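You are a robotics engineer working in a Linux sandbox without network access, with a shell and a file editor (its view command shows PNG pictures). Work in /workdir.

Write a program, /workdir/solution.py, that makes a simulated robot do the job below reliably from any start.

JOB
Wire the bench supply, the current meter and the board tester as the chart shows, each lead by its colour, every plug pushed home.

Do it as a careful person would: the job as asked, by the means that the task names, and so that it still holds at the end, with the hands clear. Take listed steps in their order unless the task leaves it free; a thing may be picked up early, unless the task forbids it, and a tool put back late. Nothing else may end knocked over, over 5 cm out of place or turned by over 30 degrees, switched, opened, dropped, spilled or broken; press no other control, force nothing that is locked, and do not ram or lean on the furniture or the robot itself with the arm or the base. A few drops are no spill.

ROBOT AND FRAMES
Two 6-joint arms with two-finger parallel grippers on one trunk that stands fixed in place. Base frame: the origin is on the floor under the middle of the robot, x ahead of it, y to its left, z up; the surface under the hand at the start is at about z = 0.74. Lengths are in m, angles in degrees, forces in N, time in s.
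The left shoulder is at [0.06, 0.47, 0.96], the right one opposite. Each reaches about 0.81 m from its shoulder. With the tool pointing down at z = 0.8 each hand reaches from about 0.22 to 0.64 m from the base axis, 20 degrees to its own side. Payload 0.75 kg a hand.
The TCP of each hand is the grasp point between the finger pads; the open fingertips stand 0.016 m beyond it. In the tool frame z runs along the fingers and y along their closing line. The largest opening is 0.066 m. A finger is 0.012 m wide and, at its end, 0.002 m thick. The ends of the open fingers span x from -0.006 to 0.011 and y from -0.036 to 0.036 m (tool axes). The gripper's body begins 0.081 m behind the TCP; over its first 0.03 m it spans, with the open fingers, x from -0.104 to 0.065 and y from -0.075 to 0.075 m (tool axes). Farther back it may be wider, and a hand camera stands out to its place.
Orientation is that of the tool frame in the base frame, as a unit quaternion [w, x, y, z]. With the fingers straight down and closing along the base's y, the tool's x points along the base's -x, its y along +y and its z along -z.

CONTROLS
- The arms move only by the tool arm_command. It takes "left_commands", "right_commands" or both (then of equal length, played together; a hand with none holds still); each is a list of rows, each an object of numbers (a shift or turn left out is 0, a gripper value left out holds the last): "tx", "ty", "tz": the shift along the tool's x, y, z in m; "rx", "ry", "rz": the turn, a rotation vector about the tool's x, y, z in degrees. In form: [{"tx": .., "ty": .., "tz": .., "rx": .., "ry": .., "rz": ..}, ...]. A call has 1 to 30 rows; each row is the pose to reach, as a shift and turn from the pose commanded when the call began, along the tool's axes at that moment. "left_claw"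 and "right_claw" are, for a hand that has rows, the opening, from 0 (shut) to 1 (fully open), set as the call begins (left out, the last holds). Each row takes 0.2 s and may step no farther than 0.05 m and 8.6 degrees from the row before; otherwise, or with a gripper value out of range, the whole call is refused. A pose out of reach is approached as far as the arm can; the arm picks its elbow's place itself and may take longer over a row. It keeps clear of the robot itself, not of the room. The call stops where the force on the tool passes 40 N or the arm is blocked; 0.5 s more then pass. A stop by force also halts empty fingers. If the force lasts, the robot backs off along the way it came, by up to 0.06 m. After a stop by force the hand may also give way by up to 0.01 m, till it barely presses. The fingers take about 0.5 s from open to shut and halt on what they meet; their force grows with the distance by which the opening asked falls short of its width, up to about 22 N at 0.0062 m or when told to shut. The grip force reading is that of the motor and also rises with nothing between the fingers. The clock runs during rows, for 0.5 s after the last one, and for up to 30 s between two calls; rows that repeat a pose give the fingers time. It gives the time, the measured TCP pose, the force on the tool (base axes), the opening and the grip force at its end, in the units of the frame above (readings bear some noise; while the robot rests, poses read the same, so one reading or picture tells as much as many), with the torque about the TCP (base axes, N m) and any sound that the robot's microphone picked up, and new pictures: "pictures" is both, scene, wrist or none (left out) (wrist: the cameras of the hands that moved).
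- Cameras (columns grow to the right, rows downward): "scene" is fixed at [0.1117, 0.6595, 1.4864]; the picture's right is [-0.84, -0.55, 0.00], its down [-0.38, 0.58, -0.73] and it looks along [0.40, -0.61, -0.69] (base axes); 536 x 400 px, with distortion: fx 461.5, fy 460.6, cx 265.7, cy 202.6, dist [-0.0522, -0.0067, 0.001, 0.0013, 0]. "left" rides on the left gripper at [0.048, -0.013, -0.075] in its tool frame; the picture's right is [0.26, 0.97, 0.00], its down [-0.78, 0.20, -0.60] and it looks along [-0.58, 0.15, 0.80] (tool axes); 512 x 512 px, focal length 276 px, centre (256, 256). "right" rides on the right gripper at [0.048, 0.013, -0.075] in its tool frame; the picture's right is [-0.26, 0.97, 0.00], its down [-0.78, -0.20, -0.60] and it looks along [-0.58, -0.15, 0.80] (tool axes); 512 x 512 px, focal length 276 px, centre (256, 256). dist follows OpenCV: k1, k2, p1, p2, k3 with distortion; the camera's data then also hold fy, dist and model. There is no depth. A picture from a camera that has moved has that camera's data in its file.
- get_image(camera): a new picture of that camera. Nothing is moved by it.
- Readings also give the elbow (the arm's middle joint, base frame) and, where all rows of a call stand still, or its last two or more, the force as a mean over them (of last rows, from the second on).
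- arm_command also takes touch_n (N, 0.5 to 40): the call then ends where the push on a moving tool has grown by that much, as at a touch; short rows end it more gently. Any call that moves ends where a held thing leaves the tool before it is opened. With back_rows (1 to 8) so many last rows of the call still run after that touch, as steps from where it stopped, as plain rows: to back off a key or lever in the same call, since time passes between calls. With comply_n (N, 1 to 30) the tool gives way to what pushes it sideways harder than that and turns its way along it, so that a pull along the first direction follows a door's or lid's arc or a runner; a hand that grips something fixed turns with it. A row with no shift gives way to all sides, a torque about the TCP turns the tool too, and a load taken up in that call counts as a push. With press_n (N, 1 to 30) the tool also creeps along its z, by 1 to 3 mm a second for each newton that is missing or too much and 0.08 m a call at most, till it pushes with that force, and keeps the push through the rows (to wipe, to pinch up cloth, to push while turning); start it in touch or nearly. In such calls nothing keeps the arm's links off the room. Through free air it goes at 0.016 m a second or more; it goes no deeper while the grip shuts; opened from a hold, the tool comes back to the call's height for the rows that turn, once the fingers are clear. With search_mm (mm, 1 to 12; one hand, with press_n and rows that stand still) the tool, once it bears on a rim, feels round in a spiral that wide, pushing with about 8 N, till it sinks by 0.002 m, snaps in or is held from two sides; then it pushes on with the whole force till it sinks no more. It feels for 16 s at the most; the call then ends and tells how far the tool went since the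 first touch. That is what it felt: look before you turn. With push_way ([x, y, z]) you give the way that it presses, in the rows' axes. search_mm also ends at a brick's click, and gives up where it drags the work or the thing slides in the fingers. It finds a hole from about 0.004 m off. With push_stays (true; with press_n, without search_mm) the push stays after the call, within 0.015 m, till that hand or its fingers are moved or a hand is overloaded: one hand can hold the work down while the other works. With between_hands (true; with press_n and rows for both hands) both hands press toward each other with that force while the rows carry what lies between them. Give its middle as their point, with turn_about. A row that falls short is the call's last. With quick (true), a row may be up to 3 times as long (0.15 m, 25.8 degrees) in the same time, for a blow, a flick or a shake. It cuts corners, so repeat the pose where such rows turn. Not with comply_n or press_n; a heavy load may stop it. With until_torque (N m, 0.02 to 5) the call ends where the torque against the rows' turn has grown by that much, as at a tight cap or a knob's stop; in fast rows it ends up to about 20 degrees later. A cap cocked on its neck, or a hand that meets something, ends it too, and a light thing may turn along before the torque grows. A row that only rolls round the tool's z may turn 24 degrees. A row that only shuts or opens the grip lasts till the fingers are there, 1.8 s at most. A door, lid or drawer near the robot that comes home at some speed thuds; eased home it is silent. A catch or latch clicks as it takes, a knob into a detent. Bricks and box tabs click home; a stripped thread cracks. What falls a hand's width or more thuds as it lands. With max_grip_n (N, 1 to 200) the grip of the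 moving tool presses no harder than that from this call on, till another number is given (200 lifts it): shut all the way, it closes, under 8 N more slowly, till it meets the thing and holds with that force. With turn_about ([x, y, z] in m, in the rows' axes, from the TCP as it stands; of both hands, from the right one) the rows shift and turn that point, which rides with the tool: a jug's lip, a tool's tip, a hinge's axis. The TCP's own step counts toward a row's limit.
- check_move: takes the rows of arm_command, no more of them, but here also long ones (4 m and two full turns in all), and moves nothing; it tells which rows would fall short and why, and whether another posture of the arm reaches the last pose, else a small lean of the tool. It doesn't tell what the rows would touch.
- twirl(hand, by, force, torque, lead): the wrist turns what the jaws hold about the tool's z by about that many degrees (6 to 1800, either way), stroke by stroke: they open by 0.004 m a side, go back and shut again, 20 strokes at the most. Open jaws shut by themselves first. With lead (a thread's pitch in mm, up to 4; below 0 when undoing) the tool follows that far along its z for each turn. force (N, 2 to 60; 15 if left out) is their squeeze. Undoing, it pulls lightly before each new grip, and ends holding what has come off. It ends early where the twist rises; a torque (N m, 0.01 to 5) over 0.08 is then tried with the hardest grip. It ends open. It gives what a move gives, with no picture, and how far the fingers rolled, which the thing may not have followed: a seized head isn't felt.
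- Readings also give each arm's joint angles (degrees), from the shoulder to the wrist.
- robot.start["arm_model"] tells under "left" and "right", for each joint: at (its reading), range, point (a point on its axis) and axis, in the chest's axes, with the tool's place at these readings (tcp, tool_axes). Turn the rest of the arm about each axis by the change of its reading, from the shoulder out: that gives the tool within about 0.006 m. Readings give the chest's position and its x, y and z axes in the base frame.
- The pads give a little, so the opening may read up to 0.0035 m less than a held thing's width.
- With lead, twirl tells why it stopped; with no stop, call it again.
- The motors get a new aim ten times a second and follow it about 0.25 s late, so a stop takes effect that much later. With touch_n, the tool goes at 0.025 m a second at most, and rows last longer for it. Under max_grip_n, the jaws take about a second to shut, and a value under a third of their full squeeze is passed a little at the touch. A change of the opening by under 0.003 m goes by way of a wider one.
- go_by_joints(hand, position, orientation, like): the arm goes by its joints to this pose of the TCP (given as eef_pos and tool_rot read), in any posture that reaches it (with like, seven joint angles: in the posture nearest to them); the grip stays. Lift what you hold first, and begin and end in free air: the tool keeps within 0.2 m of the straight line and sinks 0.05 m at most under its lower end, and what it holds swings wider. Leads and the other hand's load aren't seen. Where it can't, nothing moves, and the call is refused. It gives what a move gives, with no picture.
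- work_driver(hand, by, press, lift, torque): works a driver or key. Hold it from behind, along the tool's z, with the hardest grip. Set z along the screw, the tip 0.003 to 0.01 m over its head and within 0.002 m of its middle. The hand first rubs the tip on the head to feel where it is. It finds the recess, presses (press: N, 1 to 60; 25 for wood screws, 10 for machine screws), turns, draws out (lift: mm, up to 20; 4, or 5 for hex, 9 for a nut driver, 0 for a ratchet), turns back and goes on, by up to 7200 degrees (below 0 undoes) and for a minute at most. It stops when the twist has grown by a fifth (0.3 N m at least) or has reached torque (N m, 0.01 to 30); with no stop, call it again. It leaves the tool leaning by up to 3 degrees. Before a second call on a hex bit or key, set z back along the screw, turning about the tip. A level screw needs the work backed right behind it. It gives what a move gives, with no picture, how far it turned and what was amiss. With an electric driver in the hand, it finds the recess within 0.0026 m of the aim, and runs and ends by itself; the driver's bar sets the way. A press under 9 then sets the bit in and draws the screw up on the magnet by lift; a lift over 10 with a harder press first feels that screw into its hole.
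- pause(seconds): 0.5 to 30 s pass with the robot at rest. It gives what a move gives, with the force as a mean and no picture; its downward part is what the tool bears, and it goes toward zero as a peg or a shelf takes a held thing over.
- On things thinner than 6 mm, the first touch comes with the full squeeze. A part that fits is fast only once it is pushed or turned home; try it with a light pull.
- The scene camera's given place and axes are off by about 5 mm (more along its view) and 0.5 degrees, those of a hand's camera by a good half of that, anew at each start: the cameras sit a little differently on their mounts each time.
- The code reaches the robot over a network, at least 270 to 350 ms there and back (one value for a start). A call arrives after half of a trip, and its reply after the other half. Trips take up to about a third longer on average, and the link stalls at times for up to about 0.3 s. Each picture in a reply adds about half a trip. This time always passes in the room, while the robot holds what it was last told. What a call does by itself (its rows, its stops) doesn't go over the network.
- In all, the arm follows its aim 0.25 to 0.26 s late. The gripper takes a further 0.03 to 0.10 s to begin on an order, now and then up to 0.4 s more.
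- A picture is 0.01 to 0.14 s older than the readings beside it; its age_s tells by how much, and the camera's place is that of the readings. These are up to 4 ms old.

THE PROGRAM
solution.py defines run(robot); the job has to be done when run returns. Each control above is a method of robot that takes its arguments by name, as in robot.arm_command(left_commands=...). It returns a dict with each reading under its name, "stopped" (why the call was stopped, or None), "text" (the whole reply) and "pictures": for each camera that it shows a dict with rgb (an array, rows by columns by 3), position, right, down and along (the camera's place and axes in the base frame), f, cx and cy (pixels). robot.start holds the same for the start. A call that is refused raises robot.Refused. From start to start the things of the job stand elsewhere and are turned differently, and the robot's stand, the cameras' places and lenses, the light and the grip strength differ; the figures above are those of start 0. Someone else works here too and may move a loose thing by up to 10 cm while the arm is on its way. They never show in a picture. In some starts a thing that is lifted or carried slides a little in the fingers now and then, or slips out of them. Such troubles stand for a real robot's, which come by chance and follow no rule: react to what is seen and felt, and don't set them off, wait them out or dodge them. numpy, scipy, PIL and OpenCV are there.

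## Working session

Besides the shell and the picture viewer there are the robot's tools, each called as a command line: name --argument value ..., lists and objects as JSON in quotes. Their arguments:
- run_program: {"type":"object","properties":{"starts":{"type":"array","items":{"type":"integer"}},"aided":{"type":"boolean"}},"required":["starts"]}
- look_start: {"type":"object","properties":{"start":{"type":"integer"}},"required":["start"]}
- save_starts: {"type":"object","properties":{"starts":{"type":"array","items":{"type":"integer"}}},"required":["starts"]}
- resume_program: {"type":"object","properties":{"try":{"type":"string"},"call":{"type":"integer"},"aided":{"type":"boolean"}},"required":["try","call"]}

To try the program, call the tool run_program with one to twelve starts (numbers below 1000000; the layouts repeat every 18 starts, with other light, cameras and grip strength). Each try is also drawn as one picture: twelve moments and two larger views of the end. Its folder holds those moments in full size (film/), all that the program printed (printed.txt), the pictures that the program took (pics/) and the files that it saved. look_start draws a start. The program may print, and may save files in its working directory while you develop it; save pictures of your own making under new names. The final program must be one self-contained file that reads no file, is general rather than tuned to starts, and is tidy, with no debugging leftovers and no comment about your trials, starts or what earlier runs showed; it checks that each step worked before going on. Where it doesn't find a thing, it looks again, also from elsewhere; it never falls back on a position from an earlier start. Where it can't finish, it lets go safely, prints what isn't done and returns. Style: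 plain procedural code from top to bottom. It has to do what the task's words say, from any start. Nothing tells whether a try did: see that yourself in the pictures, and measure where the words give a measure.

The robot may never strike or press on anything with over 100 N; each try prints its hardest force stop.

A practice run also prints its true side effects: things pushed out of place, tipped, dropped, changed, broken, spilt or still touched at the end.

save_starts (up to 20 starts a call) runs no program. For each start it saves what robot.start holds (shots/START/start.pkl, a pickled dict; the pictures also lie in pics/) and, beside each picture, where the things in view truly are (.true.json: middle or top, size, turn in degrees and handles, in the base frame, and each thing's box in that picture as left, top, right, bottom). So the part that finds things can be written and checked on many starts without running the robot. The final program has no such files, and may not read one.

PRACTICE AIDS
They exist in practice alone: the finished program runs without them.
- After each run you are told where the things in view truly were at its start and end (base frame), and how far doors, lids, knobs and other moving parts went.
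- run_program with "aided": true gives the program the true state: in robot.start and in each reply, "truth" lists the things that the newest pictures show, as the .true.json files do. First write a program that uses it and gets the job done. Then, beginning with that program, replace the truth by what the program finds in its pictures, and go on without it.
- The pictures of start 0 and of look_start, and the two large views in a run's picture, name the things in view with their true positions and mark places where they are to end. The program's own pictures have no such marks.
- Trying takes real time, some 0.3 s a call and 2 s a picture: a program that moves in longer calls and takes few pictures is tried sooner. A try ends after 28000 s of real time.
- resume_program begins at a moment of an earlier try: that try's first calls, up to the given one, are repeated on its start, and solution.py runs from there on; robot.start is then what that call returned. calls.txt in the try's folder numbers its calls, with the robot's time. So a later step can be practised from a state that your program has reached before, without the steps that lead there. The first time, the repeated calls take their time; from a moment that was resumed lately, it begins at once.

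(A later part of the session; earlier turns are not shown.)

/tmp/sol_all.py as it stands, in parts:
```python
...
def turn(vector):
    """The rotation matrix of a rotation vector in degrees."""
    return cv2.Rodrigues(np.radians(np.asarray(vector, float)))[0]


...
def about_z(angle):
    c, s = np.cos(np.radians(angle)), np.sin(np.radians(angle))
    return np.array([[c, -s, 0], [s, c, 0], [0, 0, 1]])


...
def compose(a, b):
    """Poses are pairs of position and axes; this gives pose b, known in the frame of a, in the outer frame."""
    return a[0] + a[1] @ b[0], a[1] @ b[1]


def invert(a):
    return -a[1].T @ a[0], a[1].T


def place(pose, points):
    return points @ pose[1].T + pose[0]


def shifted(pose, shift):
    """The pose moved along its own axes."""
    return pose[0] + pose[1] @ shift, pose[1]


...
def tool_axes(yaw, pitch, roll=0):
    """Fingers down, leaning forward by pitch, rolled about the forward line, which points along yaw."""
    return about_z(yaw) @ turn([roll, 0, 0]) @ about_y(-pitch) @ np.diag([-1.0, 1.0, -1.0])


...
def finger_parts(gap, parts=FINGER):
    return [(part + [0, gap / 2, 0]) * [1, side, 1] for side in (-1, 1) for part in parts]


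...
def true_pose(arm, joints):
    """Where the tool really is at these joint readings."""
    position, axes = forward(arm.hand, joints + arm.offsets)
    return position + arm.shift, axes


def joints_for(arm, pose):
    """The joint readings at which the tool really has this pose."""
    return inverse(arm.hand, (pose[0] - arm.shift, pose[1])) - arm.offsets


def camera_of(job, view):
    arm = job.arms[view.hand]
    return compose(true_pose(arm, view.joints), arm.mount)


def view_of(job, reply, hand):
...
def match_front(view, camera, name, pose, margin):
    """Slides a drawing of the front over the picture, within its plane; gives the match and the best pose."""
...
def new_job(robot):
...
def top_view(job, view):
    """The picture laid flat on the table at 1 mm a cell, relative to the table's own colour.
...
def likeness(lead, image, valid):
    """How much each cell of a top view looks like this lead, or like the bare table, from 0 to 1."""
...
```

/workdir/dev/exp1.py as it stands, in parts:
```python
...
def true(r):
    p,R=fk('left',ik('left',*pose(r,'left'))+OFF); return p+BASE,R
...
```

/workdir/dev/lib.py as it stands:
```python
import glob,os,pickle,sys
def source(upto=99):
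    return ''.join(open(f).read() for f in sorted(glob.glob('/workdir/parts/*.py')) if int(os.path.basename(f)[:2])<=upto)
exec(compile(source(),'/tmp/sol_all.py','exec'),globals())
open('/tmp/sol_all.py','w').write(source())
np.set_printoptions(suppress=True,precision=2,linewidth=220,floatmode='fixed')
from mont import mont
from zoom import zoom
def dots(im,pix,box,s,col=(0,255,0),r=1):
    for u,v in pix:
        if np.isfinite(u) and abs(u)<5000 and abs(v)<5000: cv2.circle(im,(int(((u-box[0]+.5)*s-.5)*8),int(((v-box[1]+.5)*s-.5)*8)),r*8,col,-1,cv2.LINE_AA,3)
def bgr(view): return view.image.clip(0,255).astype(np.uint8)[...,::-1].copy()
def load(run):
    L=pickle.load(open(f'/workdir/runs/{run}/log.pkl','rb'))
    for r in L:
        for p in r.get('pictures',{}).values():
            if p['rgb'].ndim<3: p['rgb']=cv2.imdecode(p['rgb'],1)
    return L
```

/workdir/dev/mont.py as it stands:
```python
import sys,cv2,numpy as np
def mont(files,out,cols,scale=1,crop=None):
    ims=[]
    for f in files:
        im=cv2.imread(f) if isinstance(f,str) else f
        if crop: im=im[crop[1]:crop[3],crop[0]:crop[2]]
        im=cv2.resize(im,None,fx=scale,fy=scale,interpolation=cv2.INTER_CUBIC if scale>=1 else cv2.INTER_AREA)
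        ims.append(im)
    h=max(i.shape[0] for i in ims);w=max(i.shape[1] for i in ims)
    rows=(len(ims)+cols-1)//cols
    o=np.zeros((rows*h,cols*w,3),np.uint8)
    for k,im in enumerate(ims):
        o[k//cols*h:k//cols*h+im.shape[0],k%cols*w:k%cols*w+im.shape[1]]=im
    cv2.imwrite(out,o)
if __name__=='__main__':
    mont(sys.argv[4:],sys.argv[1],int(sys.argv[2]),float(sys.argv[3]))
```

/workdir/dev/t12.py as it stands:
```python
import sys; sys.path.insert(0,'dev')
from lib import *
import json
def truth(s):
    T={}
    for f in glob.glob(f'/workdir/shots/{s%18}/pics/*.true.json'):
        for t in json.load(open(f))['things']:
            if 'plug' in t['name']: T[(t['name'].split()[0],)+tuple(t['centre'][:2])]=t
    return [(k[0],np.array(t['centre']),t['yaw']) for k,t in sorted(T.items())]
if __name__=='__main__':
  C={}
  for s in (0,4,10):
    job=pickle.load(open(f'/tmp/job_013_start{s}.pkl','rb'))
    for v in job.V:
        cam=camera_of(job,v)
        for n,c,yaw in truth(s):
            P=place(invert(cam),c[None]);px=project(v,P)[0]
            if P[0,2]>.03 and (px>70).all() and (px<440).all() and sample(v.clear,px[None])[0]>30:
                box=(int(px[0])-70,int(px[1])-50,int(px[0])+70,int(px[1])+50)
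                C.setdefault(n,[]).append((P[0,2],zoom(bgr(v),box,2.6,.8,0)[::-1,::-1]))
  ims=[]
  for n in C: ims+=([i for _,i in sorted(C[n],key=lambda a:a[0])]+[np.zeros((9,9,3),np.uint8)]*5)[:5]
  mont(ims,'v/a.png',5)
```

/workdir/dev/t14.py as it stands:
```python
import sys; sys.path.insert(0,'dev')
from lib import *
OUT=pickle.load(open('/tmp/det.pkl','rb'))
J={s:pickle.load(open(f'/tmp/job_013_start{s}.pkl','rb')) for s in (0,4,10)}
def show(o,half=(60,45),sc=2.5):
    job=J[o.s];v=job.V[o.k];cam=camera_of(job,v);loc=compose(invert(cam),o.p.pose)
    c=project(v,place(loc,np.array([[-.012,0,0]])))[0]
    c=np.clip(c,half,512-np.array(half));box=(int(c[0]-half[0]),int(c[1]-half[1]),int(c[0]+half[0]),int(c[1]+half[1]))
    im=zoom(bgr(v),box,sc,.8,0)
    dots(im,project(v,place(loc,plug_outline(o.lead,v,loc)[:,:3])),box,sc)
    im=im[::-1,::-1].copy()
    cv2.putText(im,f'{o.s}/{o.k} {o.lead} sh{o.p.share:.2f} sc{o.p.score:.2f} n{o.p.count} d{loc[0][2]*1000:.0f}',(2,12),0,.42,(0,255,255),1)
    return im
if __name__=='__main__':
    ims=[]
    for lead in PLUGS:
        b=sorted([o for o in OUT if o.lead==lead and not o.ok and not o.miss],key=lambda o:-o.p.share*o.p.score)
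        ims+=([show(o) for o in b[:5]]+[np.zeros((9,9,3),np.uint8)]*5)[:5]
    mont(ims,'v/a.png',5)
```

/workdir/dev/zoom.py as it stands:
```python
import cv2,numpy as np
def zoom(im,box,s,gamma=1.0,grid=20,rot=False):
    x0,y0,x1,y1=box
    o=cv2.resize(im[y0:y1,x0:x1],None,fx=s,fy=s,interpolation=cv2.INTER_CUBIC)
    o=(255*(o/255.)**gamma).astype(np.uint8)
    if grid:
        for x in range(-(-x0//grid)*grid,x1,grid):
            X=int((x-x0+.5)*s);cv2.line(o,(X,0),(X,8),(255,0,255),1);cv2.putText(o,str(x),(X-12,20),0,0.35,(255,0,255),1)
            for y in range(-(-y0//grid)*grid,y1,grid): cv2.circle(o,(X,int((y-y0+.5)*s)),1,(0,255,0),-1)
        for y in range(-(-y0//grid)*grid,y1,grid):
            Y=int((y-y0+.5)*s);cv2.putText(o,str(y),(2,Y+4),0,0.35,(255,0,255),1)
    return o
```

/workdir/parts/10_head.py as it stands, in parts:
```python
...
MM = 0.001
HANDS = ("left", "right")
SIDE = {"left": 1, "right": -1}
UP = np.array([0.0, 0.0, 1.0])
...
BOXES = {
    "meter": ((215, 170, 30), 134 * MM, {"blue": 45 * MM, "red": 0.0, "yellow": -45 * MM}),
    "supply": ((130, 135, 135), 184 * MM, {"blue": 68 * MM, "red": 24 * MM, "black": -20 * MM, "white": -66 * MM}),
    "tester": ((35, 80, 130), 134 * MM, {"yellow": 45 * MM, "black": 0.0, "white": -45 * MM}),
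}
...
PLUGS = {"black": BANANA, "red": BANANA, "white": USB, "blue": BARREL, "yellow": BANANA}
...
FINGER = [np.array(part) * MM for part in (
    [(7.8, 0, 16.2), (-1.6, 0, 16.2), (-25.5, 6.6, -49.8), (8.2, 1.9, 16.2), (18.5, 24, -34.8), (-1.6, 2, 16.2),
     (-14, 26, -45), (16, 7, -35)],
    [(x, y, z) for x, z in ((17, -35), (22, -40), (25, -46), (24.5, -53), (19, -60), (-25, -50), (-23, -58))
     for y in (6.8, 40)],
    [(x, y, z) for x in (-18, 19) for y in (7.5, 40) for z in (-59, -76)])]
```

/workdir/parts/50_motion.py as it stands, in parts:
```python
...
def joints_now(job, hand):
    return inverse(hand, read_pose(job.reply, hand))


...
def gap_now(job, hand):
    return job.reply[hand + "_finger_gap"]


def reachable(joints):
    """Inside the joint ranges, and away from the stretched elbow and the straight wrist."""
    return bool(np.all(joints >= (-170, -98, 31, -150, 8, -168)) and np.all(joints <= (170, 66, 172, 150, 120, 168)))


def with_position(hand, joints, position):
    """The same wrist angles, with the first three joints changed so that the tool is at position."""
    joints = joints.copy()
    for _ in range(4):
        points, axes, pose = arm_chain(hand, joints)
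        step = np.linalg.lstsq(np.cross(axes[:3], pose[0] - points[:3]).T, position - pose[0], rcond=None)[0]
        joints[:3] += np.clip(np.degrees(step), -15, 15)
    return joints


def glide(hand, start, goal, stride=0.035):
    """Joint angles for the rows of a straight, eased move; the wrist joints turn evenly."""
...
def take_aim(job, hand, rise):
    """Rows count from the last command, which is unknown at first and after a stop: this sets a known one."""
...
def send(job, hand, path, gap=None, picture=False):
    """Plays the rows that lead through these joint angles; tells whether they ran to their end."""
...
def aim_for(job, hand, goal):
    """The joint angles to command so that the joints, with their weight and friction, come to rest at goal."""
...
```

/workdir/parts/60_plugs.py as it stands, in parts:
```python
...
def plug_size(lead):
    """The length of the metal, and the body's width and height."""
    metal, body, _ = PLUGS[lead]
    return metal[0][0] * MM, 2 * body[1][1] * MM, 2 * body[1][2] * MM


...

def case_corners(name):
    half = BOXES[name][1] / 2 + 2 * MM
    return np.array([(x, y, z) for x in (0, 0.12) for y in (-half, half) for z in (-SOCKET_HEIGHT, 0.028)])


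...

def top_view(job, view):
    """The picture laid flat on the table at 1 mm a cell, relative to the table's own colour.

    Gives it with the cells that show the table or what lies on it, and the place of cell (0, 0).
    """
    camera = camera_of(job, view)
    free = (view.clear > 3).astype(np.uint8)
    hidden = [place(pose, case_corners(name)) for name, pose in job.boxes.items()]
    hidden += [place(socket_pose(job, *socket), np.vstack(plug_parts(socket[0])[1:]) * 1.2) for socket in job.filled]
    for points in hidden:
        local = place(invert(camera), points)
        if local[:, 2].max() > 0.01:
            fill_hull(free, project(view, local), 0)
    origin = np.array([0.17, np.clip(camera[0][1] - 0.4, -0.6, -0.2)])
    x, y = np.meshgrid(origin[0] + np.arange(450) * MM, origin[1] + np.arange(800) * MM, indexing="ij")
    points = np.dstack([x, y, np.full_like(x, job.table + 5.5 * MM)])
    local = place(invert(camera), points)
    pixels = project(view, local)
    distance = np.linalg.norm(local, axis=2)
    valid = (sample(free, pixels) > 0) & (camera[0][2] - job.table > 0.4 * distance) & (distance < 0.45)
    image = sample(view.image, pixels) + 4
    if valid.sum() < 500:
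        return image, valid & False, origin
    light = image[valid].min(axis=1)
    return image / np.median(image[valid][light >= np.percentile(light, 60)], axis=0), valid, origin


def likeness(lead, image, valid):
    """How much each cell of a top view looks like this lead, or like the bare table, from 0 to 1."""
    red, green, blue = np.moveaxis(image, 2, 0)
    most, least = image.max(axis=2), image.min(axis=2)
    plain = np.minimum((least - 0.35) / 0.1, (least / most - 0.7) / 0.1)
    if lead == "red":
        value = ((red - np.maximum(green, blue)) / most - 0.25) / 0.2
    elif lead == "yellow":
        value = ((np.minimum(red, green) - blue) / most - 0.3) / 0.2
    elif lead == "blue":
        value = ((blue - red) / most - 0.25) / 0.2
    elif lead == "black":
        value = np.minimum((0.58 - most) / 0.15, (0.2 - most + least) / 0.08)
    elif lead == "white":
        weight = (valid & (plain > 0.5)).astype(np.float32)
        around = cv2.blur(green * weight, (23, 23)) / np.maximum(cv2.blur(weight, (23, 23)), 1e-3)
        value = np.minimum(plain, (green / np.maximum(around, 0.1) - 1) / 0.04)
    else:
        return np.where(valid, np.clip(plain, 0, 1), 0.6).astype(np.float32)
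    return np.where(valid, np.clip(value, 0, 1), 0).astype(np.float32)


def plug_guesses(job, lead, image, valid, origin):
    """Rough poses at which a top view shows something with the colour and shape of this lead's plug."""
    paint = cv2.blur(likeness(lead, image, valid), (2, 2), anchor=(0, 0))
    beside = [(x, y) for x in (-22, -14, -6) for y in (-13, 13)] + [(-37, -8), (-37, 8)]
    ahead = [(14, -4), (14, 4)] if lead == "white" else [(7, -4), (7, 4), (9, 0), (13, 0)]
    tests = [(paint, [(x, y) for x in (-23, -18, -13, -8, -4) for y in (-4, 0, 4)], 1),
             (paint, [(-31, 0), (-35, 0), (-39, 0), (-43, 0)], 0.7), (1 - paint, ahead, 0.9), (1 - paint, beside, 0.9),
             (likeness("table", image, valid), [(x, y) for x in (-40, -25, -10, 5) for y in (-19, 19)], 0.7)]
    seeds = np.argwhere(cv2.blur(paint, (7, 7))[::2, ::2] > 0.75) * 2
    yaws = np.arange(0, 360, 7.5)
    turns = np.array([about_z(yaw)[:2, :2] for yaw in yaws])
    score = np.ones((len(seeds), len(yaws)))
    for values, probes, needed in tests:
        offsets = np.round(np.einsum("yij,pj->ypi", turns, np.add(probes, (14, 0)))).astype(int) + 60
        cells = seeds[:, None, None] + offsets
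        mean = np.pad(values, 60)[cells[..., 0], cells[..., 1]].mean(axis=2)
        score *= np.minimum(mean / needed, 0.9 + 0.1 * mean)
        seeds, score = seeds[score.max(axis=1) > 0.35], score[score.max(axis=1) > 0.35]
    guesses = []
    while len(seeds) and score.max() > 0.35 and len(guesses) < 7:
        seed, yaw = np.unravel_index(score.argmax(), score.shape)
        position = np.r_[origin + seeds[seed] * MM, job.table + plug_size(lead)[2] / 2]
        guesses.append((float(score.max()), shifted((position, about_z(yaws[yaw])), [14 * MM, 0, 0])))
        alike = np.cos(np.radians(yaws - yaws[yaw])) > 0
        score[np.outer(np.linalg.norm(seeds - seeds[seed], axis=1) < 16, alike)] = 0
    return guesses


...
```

View /workdir/v/a.png

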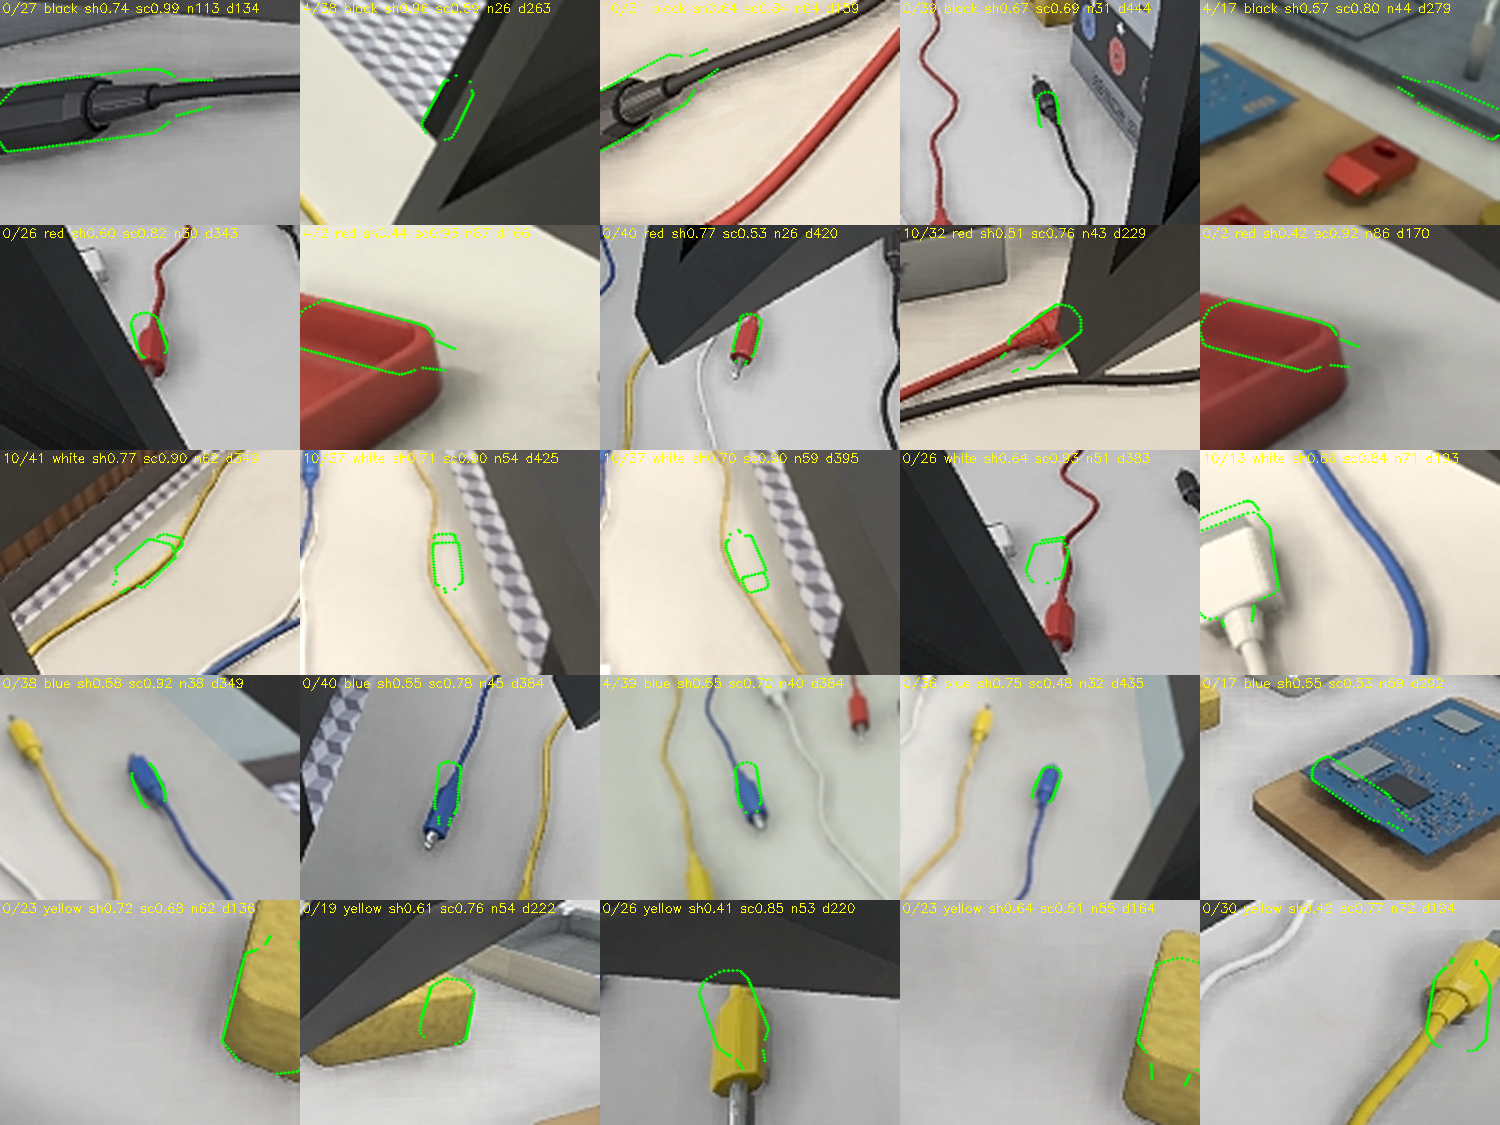

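```bash
cd /workdir; cat > dev/t18.py <<'E'
from t14 import *
from t12 import truth
ims=[]
def rim(image,valid):
    green=cv2.GaussianBlur(image[...,1],(0,0),.7)
    plain=(likeness('table',image,valid)>.3)&valid
    plain=cv2.erode(plain.astype(np.uint8),np.ones((5,5),np.uint8))
    hat=cv2.morphologyEx(green,cv2.MORPH_BLACKHAT,cv2.getStructuringElement(cv2.MORPH_ELLIPSE,(7,7)))/green
    return np.clip((hat-.008)/.025,0,1)*plain
for s,k,i in [(0,13,7),(0,15,7),(0,21,6),(4,15,6),(4,17,7),(4,32,6),(10,13,7),(10,41,7),(10,37,7),(10,34,7),(4,34,7),(0,34,7)]:
    job=J[s];v=job.V[k];dx,dy={0:(0,0),4:(50,50),10:(0,-50)}[s]
    G=compose(job.boxes['supply'],invert((np.array([492+dx,40+dy,784])*MM,np.eye(3))))
    im,valid,o=top_view(job,v);r=rim(im,valid)
    c=np.round((place(G,truth(s)[i][1])[:2]-o)/MM).astype(int)+60
    cut=lambda a:cv2.resize(np.pad(a,((60,60),(60,60),(0,0)))[c[0]-45:c[0]+45,c[1]-60:c[1]+60][::-1,::-1],None,fx=2,fy=2,interpolation=cv2.INTER_NEAREST)
    ims+=[cut((im[...,::-1]*200*valid[...,None]).clip(0,255).astype(np.uint8)),cut(np.dstack([r*255]*3).astype(np.uint8))]
mont(ims,'v/a.png',6)
E
python3 dev/t18.py
```

```text
(no output)
```

View /workdir/v/a.png

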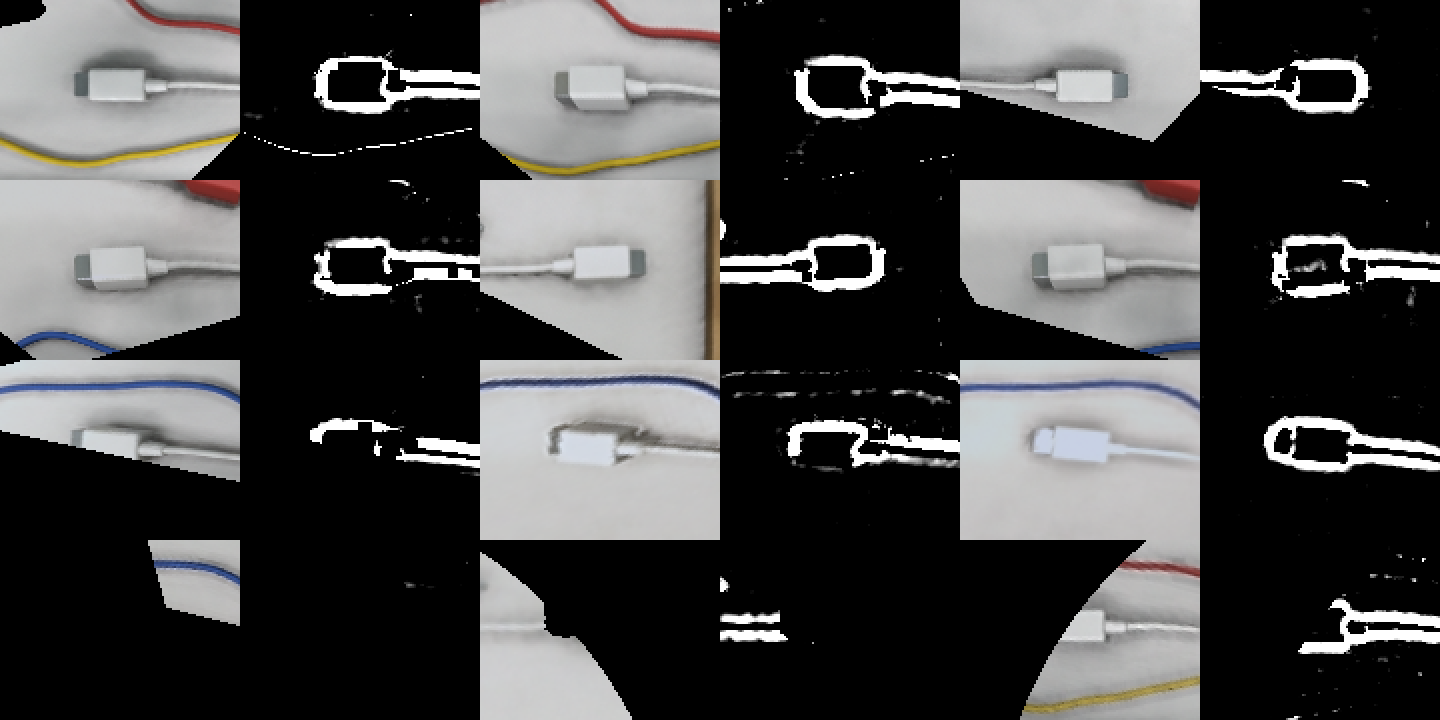

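```bash
cd /workdir; python3 - <<'E'
s=open('parts/60_plugs.py').read()
a=s.index('def likeness');b=s.index('    yaws = np.arange')
s=s[:a]+'''def likeness(lead, image, valid):
    """How much each cell of a top view looks like this lead, or like the bare table, from 0 to 1.

    The white lead has the table's colour: for it, this marks the thin shadow along its edges.
    """
    red, green, blue = np.moveaxis(image, 2, 0)
    most, least = image.max(axis=2), image.min(axis=2)
    value = np.minimum((least - 0.35) / 0.1, (least / most - 0.7) / 0.1)
    if lead == "red":
        value = ((red - np.maximum(green, blue)) / most - 0.25) / 0.2
    elif lead == "yellow":
        value = ((np.minimum(red, green) - blue) / most - 0.3) / 0.2
    elif lead == "blue":
        value = ((blue - red) / most - 0.25) / 0.2
    elif lead == "black":
        value = np.minimum((0.58 - most) / 0.15, (0.2 - most + least) / 0.08)
    elif lead == "white":
        green = cv2.GaussianBlur(green, (0, 0), 0.7)
        dip = cv2.morphologyEx(green, cv2.MORPH_BLACKHAT, cv2.getStructuringElement(cv2.MORPH_ELLIPSE, (7, 7)))
        value = (dip / green - 0.008) / 0.025 * cv2.erode(np.uint8(valid & (value > 0.3)), np.ones((5, 5)))
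    return np.where(valid, np.clip(value, 0, 1), 0).astype(np.float32)


def shape_tests(lead, image, valid):
    """The cells that may be a plug's middle, and tests: a map, probes in the plug's frame and the mean needed."""
    paint, table = likeness(lead, image, valid), likeness("table", image, valid)
    body = [(x, y) for x in (-23, -18, -13, -8, -4) for y in (-4, 0, 4)]
    if lead == "white":
        rim = cv2.dilate(paint, np.ones((3, 3)))
        middles = (cv2.blur(table - paint, (9, 9)) > 0.75) & (cv2.blur(paint, (35, 35)) > 0.1)
        return middles, [(table - paint, body, 0.95), (rim, [(x, y) for x in (-23, -14, -5) for y in (-10, 10)], 0.9),
                         (rim, [(x, y) for x in (-35, -41, -47) for y in (-4, 4)], 0.8),
                         (cv2.dilate(rim, np.ones((7, 7))), [(5, -6), (6, 0), (5, 6)], 1),
                         (1 - paint, [(18, -4), (18, 4), (-40, -12), (-40, 12), (-14, -19), (-14, 19)], 0.9)]
    paint = cv2.blur(paint, (2, 2), anchor=(0, 0))
    return cv2.blur(paint, (7, 7)) > 0.75, [
        (paint, body, 1), (paint, [(-31, 0), (-35, 0), (-39, 0), (-43, 0)], 0.7),
        (1 - paint, [(7, -4), (7, 4), (9, 0), (13, 0)], 0.9),
        (1 - paint, [(x, y) for x in (-22, -14, -6) for y in (-13, 13)] + [(-37, -8), (-37, 8)], 0.9),
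        (np.where(valid, table, 0.6), [(x, y) for x in (-40, -25, -10, 5) for y in (-19, 19)], 0.7)]


def plug_guesses(job, lead, image, valid, origin):
    """Rough poses at which a top view shows something with the colour and shape of this lead's plug."""
    middles, tests = shape_tests(lead, image, valid)
    seeds = np.argwhere(middles[::2, ::2]) * 2
'''+s[b:]
open('parts/60_plugs.py','w').write(s)
E
python3 dev/t13.py; python3 dev/t14.py
```

```text
0 0.5764557917912801
4 0.5643293573742821
10 0.5371630645933605
black 80 265 1 err [-0.07 -0.64 -0.33 -0.08] [1.46 2.49 0.61 1.76]
  good share [0.45 0.99 1.00 1.00] score [0.66 0.93 0.99 1.00]
  bad [(0.74, 0.99), (0.96, 0.59), (0.64, 0.84), (0.67, 0.69), (0.57, 0.8), (0.85, 0.51), (0.72, 0.59), (0.57, 0.74)]
  miss [(0, 26, 0)]
red 76 113 0 err [-0.03  0.81 -0.84 -0.67] [1.33 2.85 0.66 1.20]
  good share [0.61 0.80 0.97 1.00] score [0.68 0.96 1.00 1.00]
  bad [(0.6, 0.82), (0.44, 0.93), (0.77, 0.53), (0.51, 0.76), (0.42, 0.92), (0.53, 0.71), (0.41, 0.84), (0.4, 0.84)]
  miss []
white 38 145 0 err [-0.13 -0.55 -0.58 -0.05] [1.52 2.49 0.88 1.70]
  good share [0.50 0.59 0.87 0.95] score [0.54 0.72 1.00 1.00]
  bad [(0.68, 0.98), (0.75, 0.87), (0.73, 0.85), (0.75, 0.81), (0.73, 0.83), (0.68, 0.89), (0.69, 0.88), (0.72, 0.66)]
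  miss []
blue 31 30 1 err [ 0.64  0.95 -0.43  0.33] [1.40 2.13 0.61 1.09]
  good share [0.19 0.71 0.93 0.99] score [0.39 0.67 0.99 1.00]
  bad [(0.58, 0.92), (0.55, 0.78), (0.55, 0.7), (0.75, 0.48), (0.55, 0.53), (0.46, 0.59), (0.41, 0.65), (0.41, 0.56)]
  miss [(0, 38, 2)]
yellow 22 52 0 err [ 0.30  0.88 -0.61 -0.26] [1.69 1.86 0.50 1.18]
  good share [0.66 0.81 0.94 1.00] score [0.72 0.89 0.97 1.00]
  bad [(0.72, 0.68), (0.61, 0.76), (0.41, 0.85), (0.64, 0.51), (0.42, 0.77), (0.44, 0.64), (0.48, 0.52), (0.5, 0.48)]
  miss []
```

```bash
cd /workdir; cat > dev/t15.py <<'E'
from t14 import *
ims=[]
b=sorted([o for o in OUT if o.lead=='white' and not o.ok and not o.miss],key=lambda o:-o.p.sureness)
g=sorted([o for o in OUT if o.lead=='white' and o.ok],key=lambda o:o.p.sureness)
mont([show(o,(60,45),2) for o in b[:6]+g[:6]],'v/a.png',6)
E
python3 dev/t15.py
```

```text
(no output)
```

View /workdir/v/a.png

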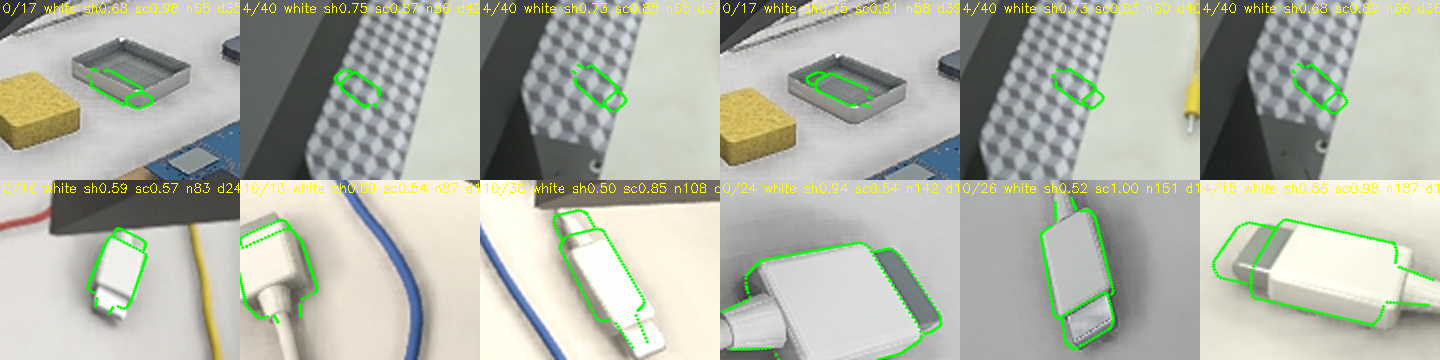

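```bash
cd /workdir; python3 - <<'E'
s=open('parts/10_head.py').read()
s+='''# The rest of the hand, and the robot's own deck, as ranges of x, y and z in mm.
HAND_BLOCKS = [((-25, 25), (-75, 75), (-99, -71)), ((25, 66), (-26, 26), (-111, -66)),
               ((-104, 25), (-50, 50), (-160, -88))]
DECK = ((-100, 175), (-700, 700), (700, 837))
'''
open('parts/10_head.py','w').write(s)
s=open('parts/60_plugs.py').read()
a=s.index('def case_corners');b=s.index('def top_view')
s=s[:a]+s[b:]
open('parts/60_plugs.py','w').write(s)
E
cat > parts/62_plan.py <<'E'


# ---------------------------------------------------------------- keeping clear

def block(ranges):
    return np.array([(x, y, z) for x in ranges[0] for y in ranges[1] for z in ranges[2]]) * MM


def case_corners(name):
    half = BOXES[name][1] / 2 / MM + 2
    return block(((0, 120), (-half, half), (-44, 28)))


def socket_pose(job, lead, name):
    return shifted(job.boxes[name], [0, BOXES[name][2][lead], 0])


def obstacles(job, spared=None):
    """The corners of the deck, the instruments and the plugs that sit in them."""
    things = [block(DECK)] + [place(pose, case_corners(name)) for name, pose in job.boxes.items()]
    things += [place(socket_pose(job, *socket), block(((-50, 0), (-8, 8), (-6, 6))))
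               for socket in job.filled if socket != spared]
    return np.array(things)


def hand_parts(gap):
    return finger_parts(gap) + [block(ranges) for ranges in HAND_BLOCKS]


def clearance(pose, parts, things):
    """At least how far the convex parts, carried at this pose, stay from all the things."""
    ways = block([(-1, 0, 1)] * 3)
    ways = np.vstack([ways, ways @ pose[1].T, np.cross(ways[:, None], pose[1].T).reshape(-1, 3)])
    lengths = np.linalg.norm(ways, axis=1)
    ways = (ways[lengths > 1e-6] / lengths[lengths > 1e-6, None]).T
    nearest = np.array([(place(pose, part) @ ways).min(axis=0) for part in parts])
    return (nearest[:, None] - (things @ ways).max(axis=1)).max(axis=2).min()


def lowest(pose, parts):
    return place(pose, np.vstack(parts))[:, 2].min()


def feasible(job, hand, pose, gap, margin, spared=None):
    return (reachable(joints_for(job.arms[hand], pose))
            and clearance(pose, hand_parts(gap), obstacles(job, spared)) > margin)


def raised(pose, rise):
    return pose[0] + rise * UP, pose[1]


def route(job, hand, goal, parts):
    """Joint angles that lead to the goal joints clear of everything, as low and as straight as may be."""
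    arm, things, start = job.arms[hand], obstacles(job), joints_now(job, hand)
    ends = [true_pose(arm, start), true_pose(arm, goal)]
    margin = min([0.012] + [clearance(pose, parts, things) - 0.002 for pose in ends])
    floor = min([job.table + 0.04] + [lowest(pose, parts) - 0.004 for pose in ends])
    middle = joints_for(arm, (np.array([0.34, 0.22 * SIDE[hand], job.table + 0.18]), tool_axes(0, 0)))
    for detour in ([], [middle]):
        for height in job.table + np.array([0, 0.075, 0.1, 0.13, 0.17]):
            stops = [joints_for(arm, raised(pose, max(0, height - pose[0][2]))) for pose in ends]
            stops = [start, stops[0], *detour, stops[1], goal]
            path = [joints for a, b in zip(stops, stops[1:]) if np.abs(a - b).max() > 0.01
                    for joints in glide(hand, a, b)]
            poses = [true_pose(arm, joints) for joints in path]
            if (all(reachable(joints, 6) for joints in path) and all(lowest(pose, parts) > floor for pose in poses)
                    and all(clearance(pose, parts, things) > margin for pose in poses)):
                return path or [goal]
    return None


def travel(job, hand, pose, gap=None, picture=False, load=()):
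    """Takes the hand, with the parts in load, to a true pose by a clear way; tells whether it got there."""
    arm = job.arms[hand]
    if not arm.aim_known:
        take_aim(job, hand, 0.01)
    goal = joints_for(arm, pose)
    path = route(job, hand, goal, hand_parts(max(gap or 0, gap_now(job, hand))) + list(load))
    if path is None:
        return False
    leads = np.linspace(arm.aim - joints_now(job, hand), aim_for(job, hand, goal) - goal, len(path) + 1)[1:]
    path = list(path + leads)
    return send(job, hand, path + path[-1:] * 2, gap, picture)


# ---------------------------------------------------------------- choosing grips

def grip_pose(lead, pitch, roll=0, depth=None):
    """The tool's pose in a plug's frame: the fingertips are just behind the shoulder, depth below the axis."""
    _, width, height = plug_size(lead)
    axes = tool_axes(0, pitch, roll)
    tips = np.vstack(finger_parts(width, [FINGER[0][[0, 1, 3, 5]]])) @ axes.T
    rise = -(depth or height / 2) - tips[:, 2].min()
    return np.array([-5.5 * MM - tips[:, 0].max(), -rise * np.tan(np.radians(roll)), rise]), axes


def approach_gap(lead):
    return plug_size(lead)[1] + 8 * MM


def hover_pose(plug, grip):
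    return compose(shifted(plug, [-0.015, 0, 0.05]), grip)


def can_grip(job, hand, lead, plug, grip):
    return all(feasible(job, hand, pose, approach_gap(lead), 0.005)
               for pose in (compose(plug, grip), hover_pose(plug, grip)))


def line_up(job, socket, roll, grip, back):
    """The tool's pose that holds a plug on its socket's axis, so far short of home."""
    return compose(compose(socket_pose(job, *socket), (np.array([-back, 0, 0]), turn([roll, 0, 0]))), grip)


def insertion_roll(job, hand, socket, grip):
    """The cost and the roll about its axis with which this hand best pushes a plug home, or None."""
    options = []
    for roll in (0,) if socket[0] == "white" else (0, -10, 10, -20, 20):
        poses = [line_up(job, socket, roll, grip, back) for back in (-0.002, 0.05, 0.1)]
        if all(feasible(job, hand, pose, approach_gap(socket[0]), 0, socket) for pose in poses):
            joints = np.array([joints_for(job.arms[hand], pose) for pose in poses])
            cramped = max(0, 50 - joints[:, 2].min()) / 5 + max(0, 20 - joints[:, 4].min()) / 4
            options.append((abs(roll) / 10 + cramped, roll))
    return min(options, default=None)


def direct_grip(job, socket, plug):
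    """The hand and the grip that take this plug from the table straight into the socket, or None."""
    lead, options = socket[0], []
    for hand in HANDS:
        for pitch in (30, 35, 25, 40, 20):
            insertion = insertion_roll(job, hand, socket, grip_pose(lead, pitch))
            for roll in (0, -6, 6, -12, 12) if insertion else ():
                if can_grip(job, hand, lead, plug, grip_pose(lead, pitch, roll)):
                    options.append((insertion[0] + abs(pitch - 30) / 5 + abs(roll) / 2, hand, pitch, roll))
                    break
    return min(options, default=None)
E
python3 - <<'E'
s=open('/workdir/parts/50_motion.py').read()
a=s.index('def reachable');b=s.index('def with_position')
s=s[:a]+'''def reachable(joints, leeway=0):
    """Inside the joint ranges, and away from the stretched elbow and the straight wrist."""
    return bool(np.all(joints >= np.subtract((-170, -95, 31, -150, 10, -168), leeway))
                and np.all(joints <= np.add((170, 63, 168, 150, 119, 168), leeway)))


'''+s[b:]
open('/workdir/parts/50_motion.py','w').write(s)
E
cat > dev/t19.py <<'E'
import sys; sys.path.insert(0,'dev')
from lib import *
from t12 import truth
import json,time
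S0=pickle.load(open('shots/0/start.pkl','rb'))
print([(j['range']) for j in S0['arm_model']['left']['joints']] if 'joints' in S0['arm_model']['left'] else S0['arm_model']['left'])
def shift(s):
    for f in glob.glob(f'/workdir/shots/{s}/pics/*.true.json'):
        for t in json.load(open(f))['things']:
            if 'tray' in t['name']: return np.array(t['centre'][:2])
for s in range(18):
    print(s,shift(s),[(n[0:3],(c[:2]*1000).astype(int).tolist(),int(y)) for n,c,y in truth(s)])
E
python3 dev/t19.py; python3 -c "
import json;print([ (t['name'],t['centre']) for t in json.load(open('/workdir/shots/4/pics/000_scene.true.json'))['things']])"
```

```text
{'at': [50.18, 6.82, 0.0, 77.4, -0.03, 96.79, 49.98], 'range': [[-175.0, 175.0], [-104.0, 70.0], [0.0, 0.0], [2.0, 178.0], [-175.0, 175.0], [-105.0, 126.0], [-175.0, 175.0]], 'point': [[0.06, 0.47, -0.0481], [0.06, 0.47, 0.0], [0.06, 0.47, 0.0], [0.1207, 0.3972, 0.2908], [0.2481, 0.2444, 0.311], [0.3118, 0.168, 0.321], [0.3107, 0.1694, 0.2163]], 'axis': [[0.0, 0.0, -1.0], [0.7681, 0.6404, 0.0], [0.0, 0.0, 0.0], [0.7681, 0.6404, 0.0], [-0.6371, 0.7641, -0.1007], [0.768, 0.6404, 0.0006], [0.0108, -0.0139, 0.9998]], 'slides': [False, False, False, False, False, False, False], 'tcp': [0.3097, 0.1708, 0.1213], 'tool_axes': [[-0.9999, 0.0025, 0.0101], [0.0027, 0.9999, 0.0138], [-0.01, 0.0139, -0.9999]]}
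0 None [('bla', [420, -250], -6), ('bla', [456, 92], -6), ('blu', [250, -115], -7), ('blu', [289, 221], -7), ('red', [361, -19], -12), ('red', [435, 317], -12), ('whi', [344, -246], 0), ('whi', [344, 91], 0), ('yel', [297, -174], -4), ('yel', [327, 293], -4)]
1 None [('bla', [405, -367], -5), ('bla', [433, -24], -5), ('blu', [288, -89], 2), ('blu', [302, 247], -1), ('red', [360, 91], 4), ('red', [373, -253], 2), ('whi', [336, -329], 5), ('whi', [388, -4], -30), ('yel', [243, -359], -7), ('yel', [286, 102], 0)]
2 [0.43 0.45] [('bla', [481, -193], -5), ('bla', [512, 150], -5), ('blu', [314, 214], 3), ('blu', [334, -123], 3), ('red', [402, -99], -2), ('red', [414, 246], -2), ('whi', [360, 68], 8), ('whi', [407, -266], 8), ('yel', [274, -72], -3), ('yel', [303, 395], -3)]
3 None [('bla', [471, -163], -4), ('bla', [493, 180], -4), ('blu', [353, 17], -7), ('blu', [393, 352], -7), ('red', [412, 4], -11), ('red', [476, 343], -11), ('whi', [369, -207], -2), ('whi', [384, 129], -4), ('yel', [296, 277], 16), ('yel', [425, -172], 15)]
4 None [('bla', [415, -140], -13), ('bla', [495, 195], -13), ('blu', [324, 346], 3), ('blu', [343, 9], 3), ('red', [421, 62], -14), ('red', [504, 397], -14), ('whi', [379, 113], 2), ('whi', [392, -224], 2), ('yel', [308, -50], 0), ('yel', [310, 418], 0)]
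5 [0.39 0.40] [('bla', [412, 137], 3), ('bla', [433, -206], 3), ('blu', [281, -110], -7), ('blu', [336, 224], -10), ('red', [371, -127], -5), ('red', [428, 211], -11), ('whi', [338, 38], 6), ('whi', [375, -298], 6), ('yel', [225, 156], 7), ('yel', [283, -308], 7)]
6 [0.39 0.40] [('bla', [415, -185], -1), ('bla', [421, 159], -1), ('blu', [338, 156], 7), ('blu', [378, -179], 7), ('red', [457, 27], -13), ('red', [536, 363], -13), ('whi', [311, -330], -1), ('whi', [318, 8], -1), ('yel', [294, 276], -9)]
7 None [('bla', [398, -336], -10), ('bla', [457, 4], -10), ('blu', [267, -127], -9), ('blu', [316, 206], -8), ('red', [394, 299], 0), ('red', [396, -45], 0), ('whi', [325, -215], -14), ('whi', [404, 113], -14), ('yel', [257, 169], 3), ('yel', [281, -298], 3)]
8 None [('bla', [441, 104], 3), ('bla', [457, -241], 3), ('blu', [266, -124], 0), ('blu', [273, 210], -3), ('red', [351, 249], 7), ('red', [392, -93], 7), ('whi', [343, -185], -2), ('whi', [354, 152], -2), ('yel', [266, -275], -7), ('yel', [304, 186], -4)]
9 None [('bla', [329, 178], 15), ('bla', [416, -156], 15), ('blu', [252, -159], -3), ('blu', [258, 181], 0), ('red', [372, -99], -1), ('red', [392, 245], -3), ('whi', [275, -325], -13), ('whi', [349, 4], -13), ('yel', [257, 281], 4), ('yel', [286, -184], 3)]
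10 [0.39 0.40] [('bla', [387, -209], -6), ('bla', [422, 134], -2), ('blu', [280, -51], -8), ('blu', [328, 284], -8), ('red', [399, 235], -1), ('red', [435, -106], 15), ('whi', [270, -203], -6), ('whi', [304, 133], -6), ('yel', [208, 341], 0), ('yel', [210, -127], 0)]
11 [0.39 0.40] [('bla', [424, -326], -4), ('bla', [449, 18], -4), ('blu', [260, -146], -7), ('blu', [303, 189], -7), ('red', [385, -38], -4), ('red', [406, 306], -3), ('whi', [391, -231], -3), ('whi', [408, 106], -3), ('yel', [217, -303], -3), ('yel', [242, 164], -3)]
12 [0.39 0.40] [('bla', [437, 159], 0), ('bla', [471, -183], 7), ('blu', [347, -28], -2), ('blu', [356, 310], -2), ('red', [359, -139], -4), ('red', [386, 204], -4), ('whi', [417, -332], -7), ('whi', [455, 3], -6), ('yel', [262, -221], -5), ('yel', [306, 245], -5)]
13 None [('bla', [413, 167], 2), ('bla', [428, -177], 2), ('blu', [288, 293], 10), ('blu', [365, -33], 21), ('red', [383, -100], -5), ('red', [416, 242], -5), ('whi', [339, -286], -1), ('whi', [343, 51], 0), ('yel', [219, -259], -4), ('yel', [255, 208], -4)]
14 None [('bla', [369, -231], -9), ('bla', [427, 108], -5), ('blu', [273, -161], -3), ('blu', [278, 176], -1), ('red', [400, 203], 8), ('red', [448, -138], 8), ('whi', [345, 33], 2), ('whi', [357, -304], 2), ('yel', [306, 242], -8)]
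15 None [('bla', [404, 115], 2), ('bla', [427, -228], 3), ('blu', [220, -10], -34), ('blu', [299, 309], -2), ('red', [377, -141], -10), ('red', [446, 195], -12), ('whi', [319, 11], 9), ('whi', [371, -322], 9), ('yel', [235, -289], -13), ('yel', [339, 167], -13)]
16 None [('bla', [452, 167], 1), ('bla', [460, -177], 1), ('blu', [286, -166], -13), ('blu', [356, 163], -10), ('red', [390, -102], -5), ('red', [420, 241], -5), ('whi', [344, 11], 3), ('whi', [363, -326], 3), ('yel', [295, -251], -5), ('yel', [308, 216], -2)]
17 None [('bla', [377, -147], -25), ('bla', [442, 187], -5), ('blu', [281, 55], -25), ('blu', [308, 378], 17), ('red', [340, 376], 8), ('red', [387, 35], 8), ('whi', [362, 107], 12), ('whi', [436, -222], 15), ('yel', [249, 373], 15), ('yel', [372, -78], 15)]
[('yellow patch lead', [0.309, 0.184, 0.742]), ('yellow patch plug', [0.31, 0.418, 0.746]), ('yellow patch plug', [0.308, -0.05, 0.746]), ('blue patch lead', [0.334, 0.177, 0.743]), ('blue patch plug', [0.324, 0.346, 0.746]), ('blue patch plug', [0.343, 0.009, 0.746]), ('white patch lead', [0.386, -0.056, 0.742]), ('white patch plug', [0.379, 0.113, 0.744]), ('white patch plug', [0.392, -0.224, 0.744]), ('red patch lead', [0.463, 0.229, 0.743]), ('red patch plug', [0.504, 0.397, 0.746]), ('red patch plug', [0.421, 0.062, 0.746]), ('black patch lead', [0.455, 0.027, 0.743]), ('black patch plug', [0.495, 0.195, 0.746]), ('black patch plug', [0.415, -0.14, 0.746]), ('black spacer', [0.303, -0.303, 0.757])]
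```

```bash
cd /workdir; cat > dev/t19.py <<'E'
import sys; sys.path.insert(0,'dev')
from lib import *
from t12 import truth
import json,time
def shift(s):
    im=cv2.imread(f'shots/{s}/pics/000_scene.png').astype(float);c=json.load(open(f'shots/{s}/pics/000_scene.json'))
    m=((im[...,2]-im[...,0])/(im[...,2]+1)>.6)&((im[...,1]-im[...,0])/(im[...,2]+1)>.45);m[:200]=0
    m=cv2.morphologyEx(m.astype(np.uint8),cv2.MORPH_OPEN,np.ones((9,9)));n,l,st,ce=cv2.connectedComponentsWithStats(m);u,v=ce[1+st[1:,4].argmax()]
    d=np.array(c['along'])+np.array(c['right'])*(u-c['cx'])/c['f']+np.array(c['down'])*(v-c['cy'])/c['f'];p=np.array(c['position']);p=p+d*(.8-p[2])/d[2]
    return p[:2]
P=np.array([shift(s) for s in range(18)]);SH=np.round((P-P[0])/.05)*.05
if __name__=='__main__':
  print((SH*1000).astype(int).tolist())
  S0=pickle.load(open('shots/0/start.pkl','rb'));job=new_job(SimpleNamespace(start=S0));t=time.time()
  for s in range(18):
    job.boxes={n:(np.array([.492+SH[s,0],y+SH[s,1],.784]),np.eye(3)) for n,y in (('meter',.255),('supply',.04),('tester',-.175))};job.filled=set();out=[]
    for lead in PLUGS:
        socks=[(lead,n) for n in BOXES if lead in BOXES[n][2]];T=sorted([t for t in truth(s) if t[0]==lead],key=lambda t:-t[1][1])
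        for sock,(n,c,y),sg in zip(socks,T,(1,-1)):
            plug=shifted((c,about_z(y+90*sg)),[(38-PLUGS[lead][0][0][0])/2*MM,0,0])
            g=direct_grip(job,sock,plug);job.filled.add(sock)
            out.append(f'{lead[:3]}:NONE({c[0]:.2f},{c[1]:.2f})' if g is None else f'{g[1][0]}{g[2]}/{g[3]}')
    print(s,' '.join(out))
  print((time.time()-t)/180)
E
python3 dev/t19.py
```

```text
Traceback (most recent call last):
  File "/workdir/dev/t19.py", line 11, in <module>
    P=np.array([shift(s) for s in range(18)]);SH=np.round((P-P[0])/.05)*.05
                ~~~~~^^^
  File "/workdir/dev/t19.py", line 8, in shift
    m=cv2.morphologyEx(m.astype(np.uint8),cv2.MORPH_OPEN,np.ones((9,9)));n,l,st,ce=cv2.connectedComponentsWithStats(m);u,v=ce[1+st[1:,4].argmax()]
                                                                                                                                ~~~~~~~~~~~~~~~^^
ValueError: attempt to get argmax of an empty sequence
```

```bash
cd /workdir; python3 - <<'E'
s=open('dev/t19.py').read()
a=s.index('def shift');b=s.index("if __name__")
s=s[:a]+'''def shift(s):
    S=pickle.load(open(f'shots/{s}/start.pkl','rb'));job=new_job(SimpleNamespace(start=S));out=[]
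    for h in HANDS:
        v=view_of(job,S,h);cam=camera_of(job,v)
        for name,y0 in (('meter',.255),('supply',.04),('tester',-.175)):
            m,p=match_front(v,cam,name,(np.array([.517,y0,.784]),np.eye(3)),(.09,.06))
            d=p[0]-cam[0];q=cam[0]+d*(.784-cam[0][2])/d[2]
            if m>.5: out.append((m,q[0]-.492,q[1]-y0))
    return np.array(max(out)[1:]) if out else np.zeros(2)*np.nan
P=np.array([shift(s) for s in range(18)]);print((P*1000).round().tolist());SH=np.nan_to_num(np.c_[(P[:,0]>.025)*.05,np.round(P[:,1]/.05)*.05])
'''+s[b:]
open('dev/t19.py','w').write(s)
E
python3 dev/t19.py
```

```text
[[61.0, 28.0], [4.0, -100.0], [-1.0, 16.0], [52.0, -7.0], [45.0, 70.0], [55.0, -49.0], [52.0, -45.0], [-5.0, -50.0], [76.0, -23.0], [23.0, -47.0], [5.0, -57.0], [-0.0, -102.0], [11.0, -41.0], [65.0, -38.0], [-13.0, -87.0], [13.0, -27.0], [-6.0, -41.0], [53.0, 15.0]]
[[50, 50], [0, -100], [0, 0], [50, 0], [50, 50], [50, -50], [50, -50], [0, -50], [50, 0], [0, -50], [0, -50], [0, -100], [0, -50], [50, -50], [0, -100], [0, -50], [0, -50], [50, 0]]
0 l20/-6 r30/0 l30/0 l30/0 l30/0 r30/0 l30/0 l30/-6 l30/0 r30/0
1 r25/-6 r30/0 l30/0 r30/0 r30/0 r30/0 l30/0 l30/0 l30/0 r30/-6
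2 bla:NONE(0.51,0.15) bla:NONE(0.48,-0.19) l20/0 l35/0 r30/0 r30/0 l30/0 l30/0 l30/0 r30/0
3 l25/-6 r25/6 l30/-6 l30/0 r35/-6 r30/0 l30/0 l30/0 l30/0 r30/0
4 l25/-6 r25/0 l30/-12 l30/0 l30/0 r30/0 l30/0 l30/0 l30/0 r25/0
5 l30/0 r30/0 l30/0 r30/0 r30/0 r30/0 l30/0 l30/0 yel:NONE(0.23,0.16) r30/0
6 l30/0 r30/0 l20/-6 l30/6 r30/0 r30/0 l30/0 blu:NONE(0.38,-0.18) l30/0
7 bla:NONE(0.46,0.00) r30/0 l30/0 l30/6 r35/0 r30/0 l30/0 l30/0 l30/0 r30/0
8 l20/-6 r30/0 l30/0 l30/0 r40/-6 r30/0 l30/0 l30/0 l30/0 r30/0
9 l30/0 r30/0 l30/0 l30/0 r30/0 r30/0 l30/0 l30/-6 l30/0 r30/0
10 l30/-6 r30/0 l30/0 r30/6 r30/0 r30/0 l30/0 l30/0 yel:NONE(0.21,0.34) yel:NONE(0.21,-0.13)
11 bla:NONE(0.45,0.02) r25/6 l30/0 l30/0 r40/0 r30/0 l30/0 l30/0 l20/12 yel:NONE(0.22,-0.30)
12 l30/0 bla:NONE(0.47,-0.18) l30/0 r30/0 whi:NONE(0.46,0.00) r25/6 l30/0 l30/0 l30/0 r30/0
13 l30/0 r30/0 l30/0 l30/0 r30/0 r30/0 l30/0 l30/0 l30/6 yel:NONE(0.22,-0.26)
14 r35/-12 r30/0 l30/0 r25/12 r30/0 r30/0 l30/0 r30/0 l30/0
15 l25/0 r25/6 l30/-6 r30/0 r30/0 r30/0 l30/0 l40/-6 l30/0 r30/-12
16 bla:NONE(0.45,0.17) bla:NONE(0.46,-0.18) l30/-6 l35/0 r30/0 r30/0 l30/0 r30/0 l30/0 r30/0
17 l30/0 r30/0 l30/0 l30/0 r35/0 r30/0 l30/0 l30/0 l30/0 r30/0
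0.02410989205042521
```

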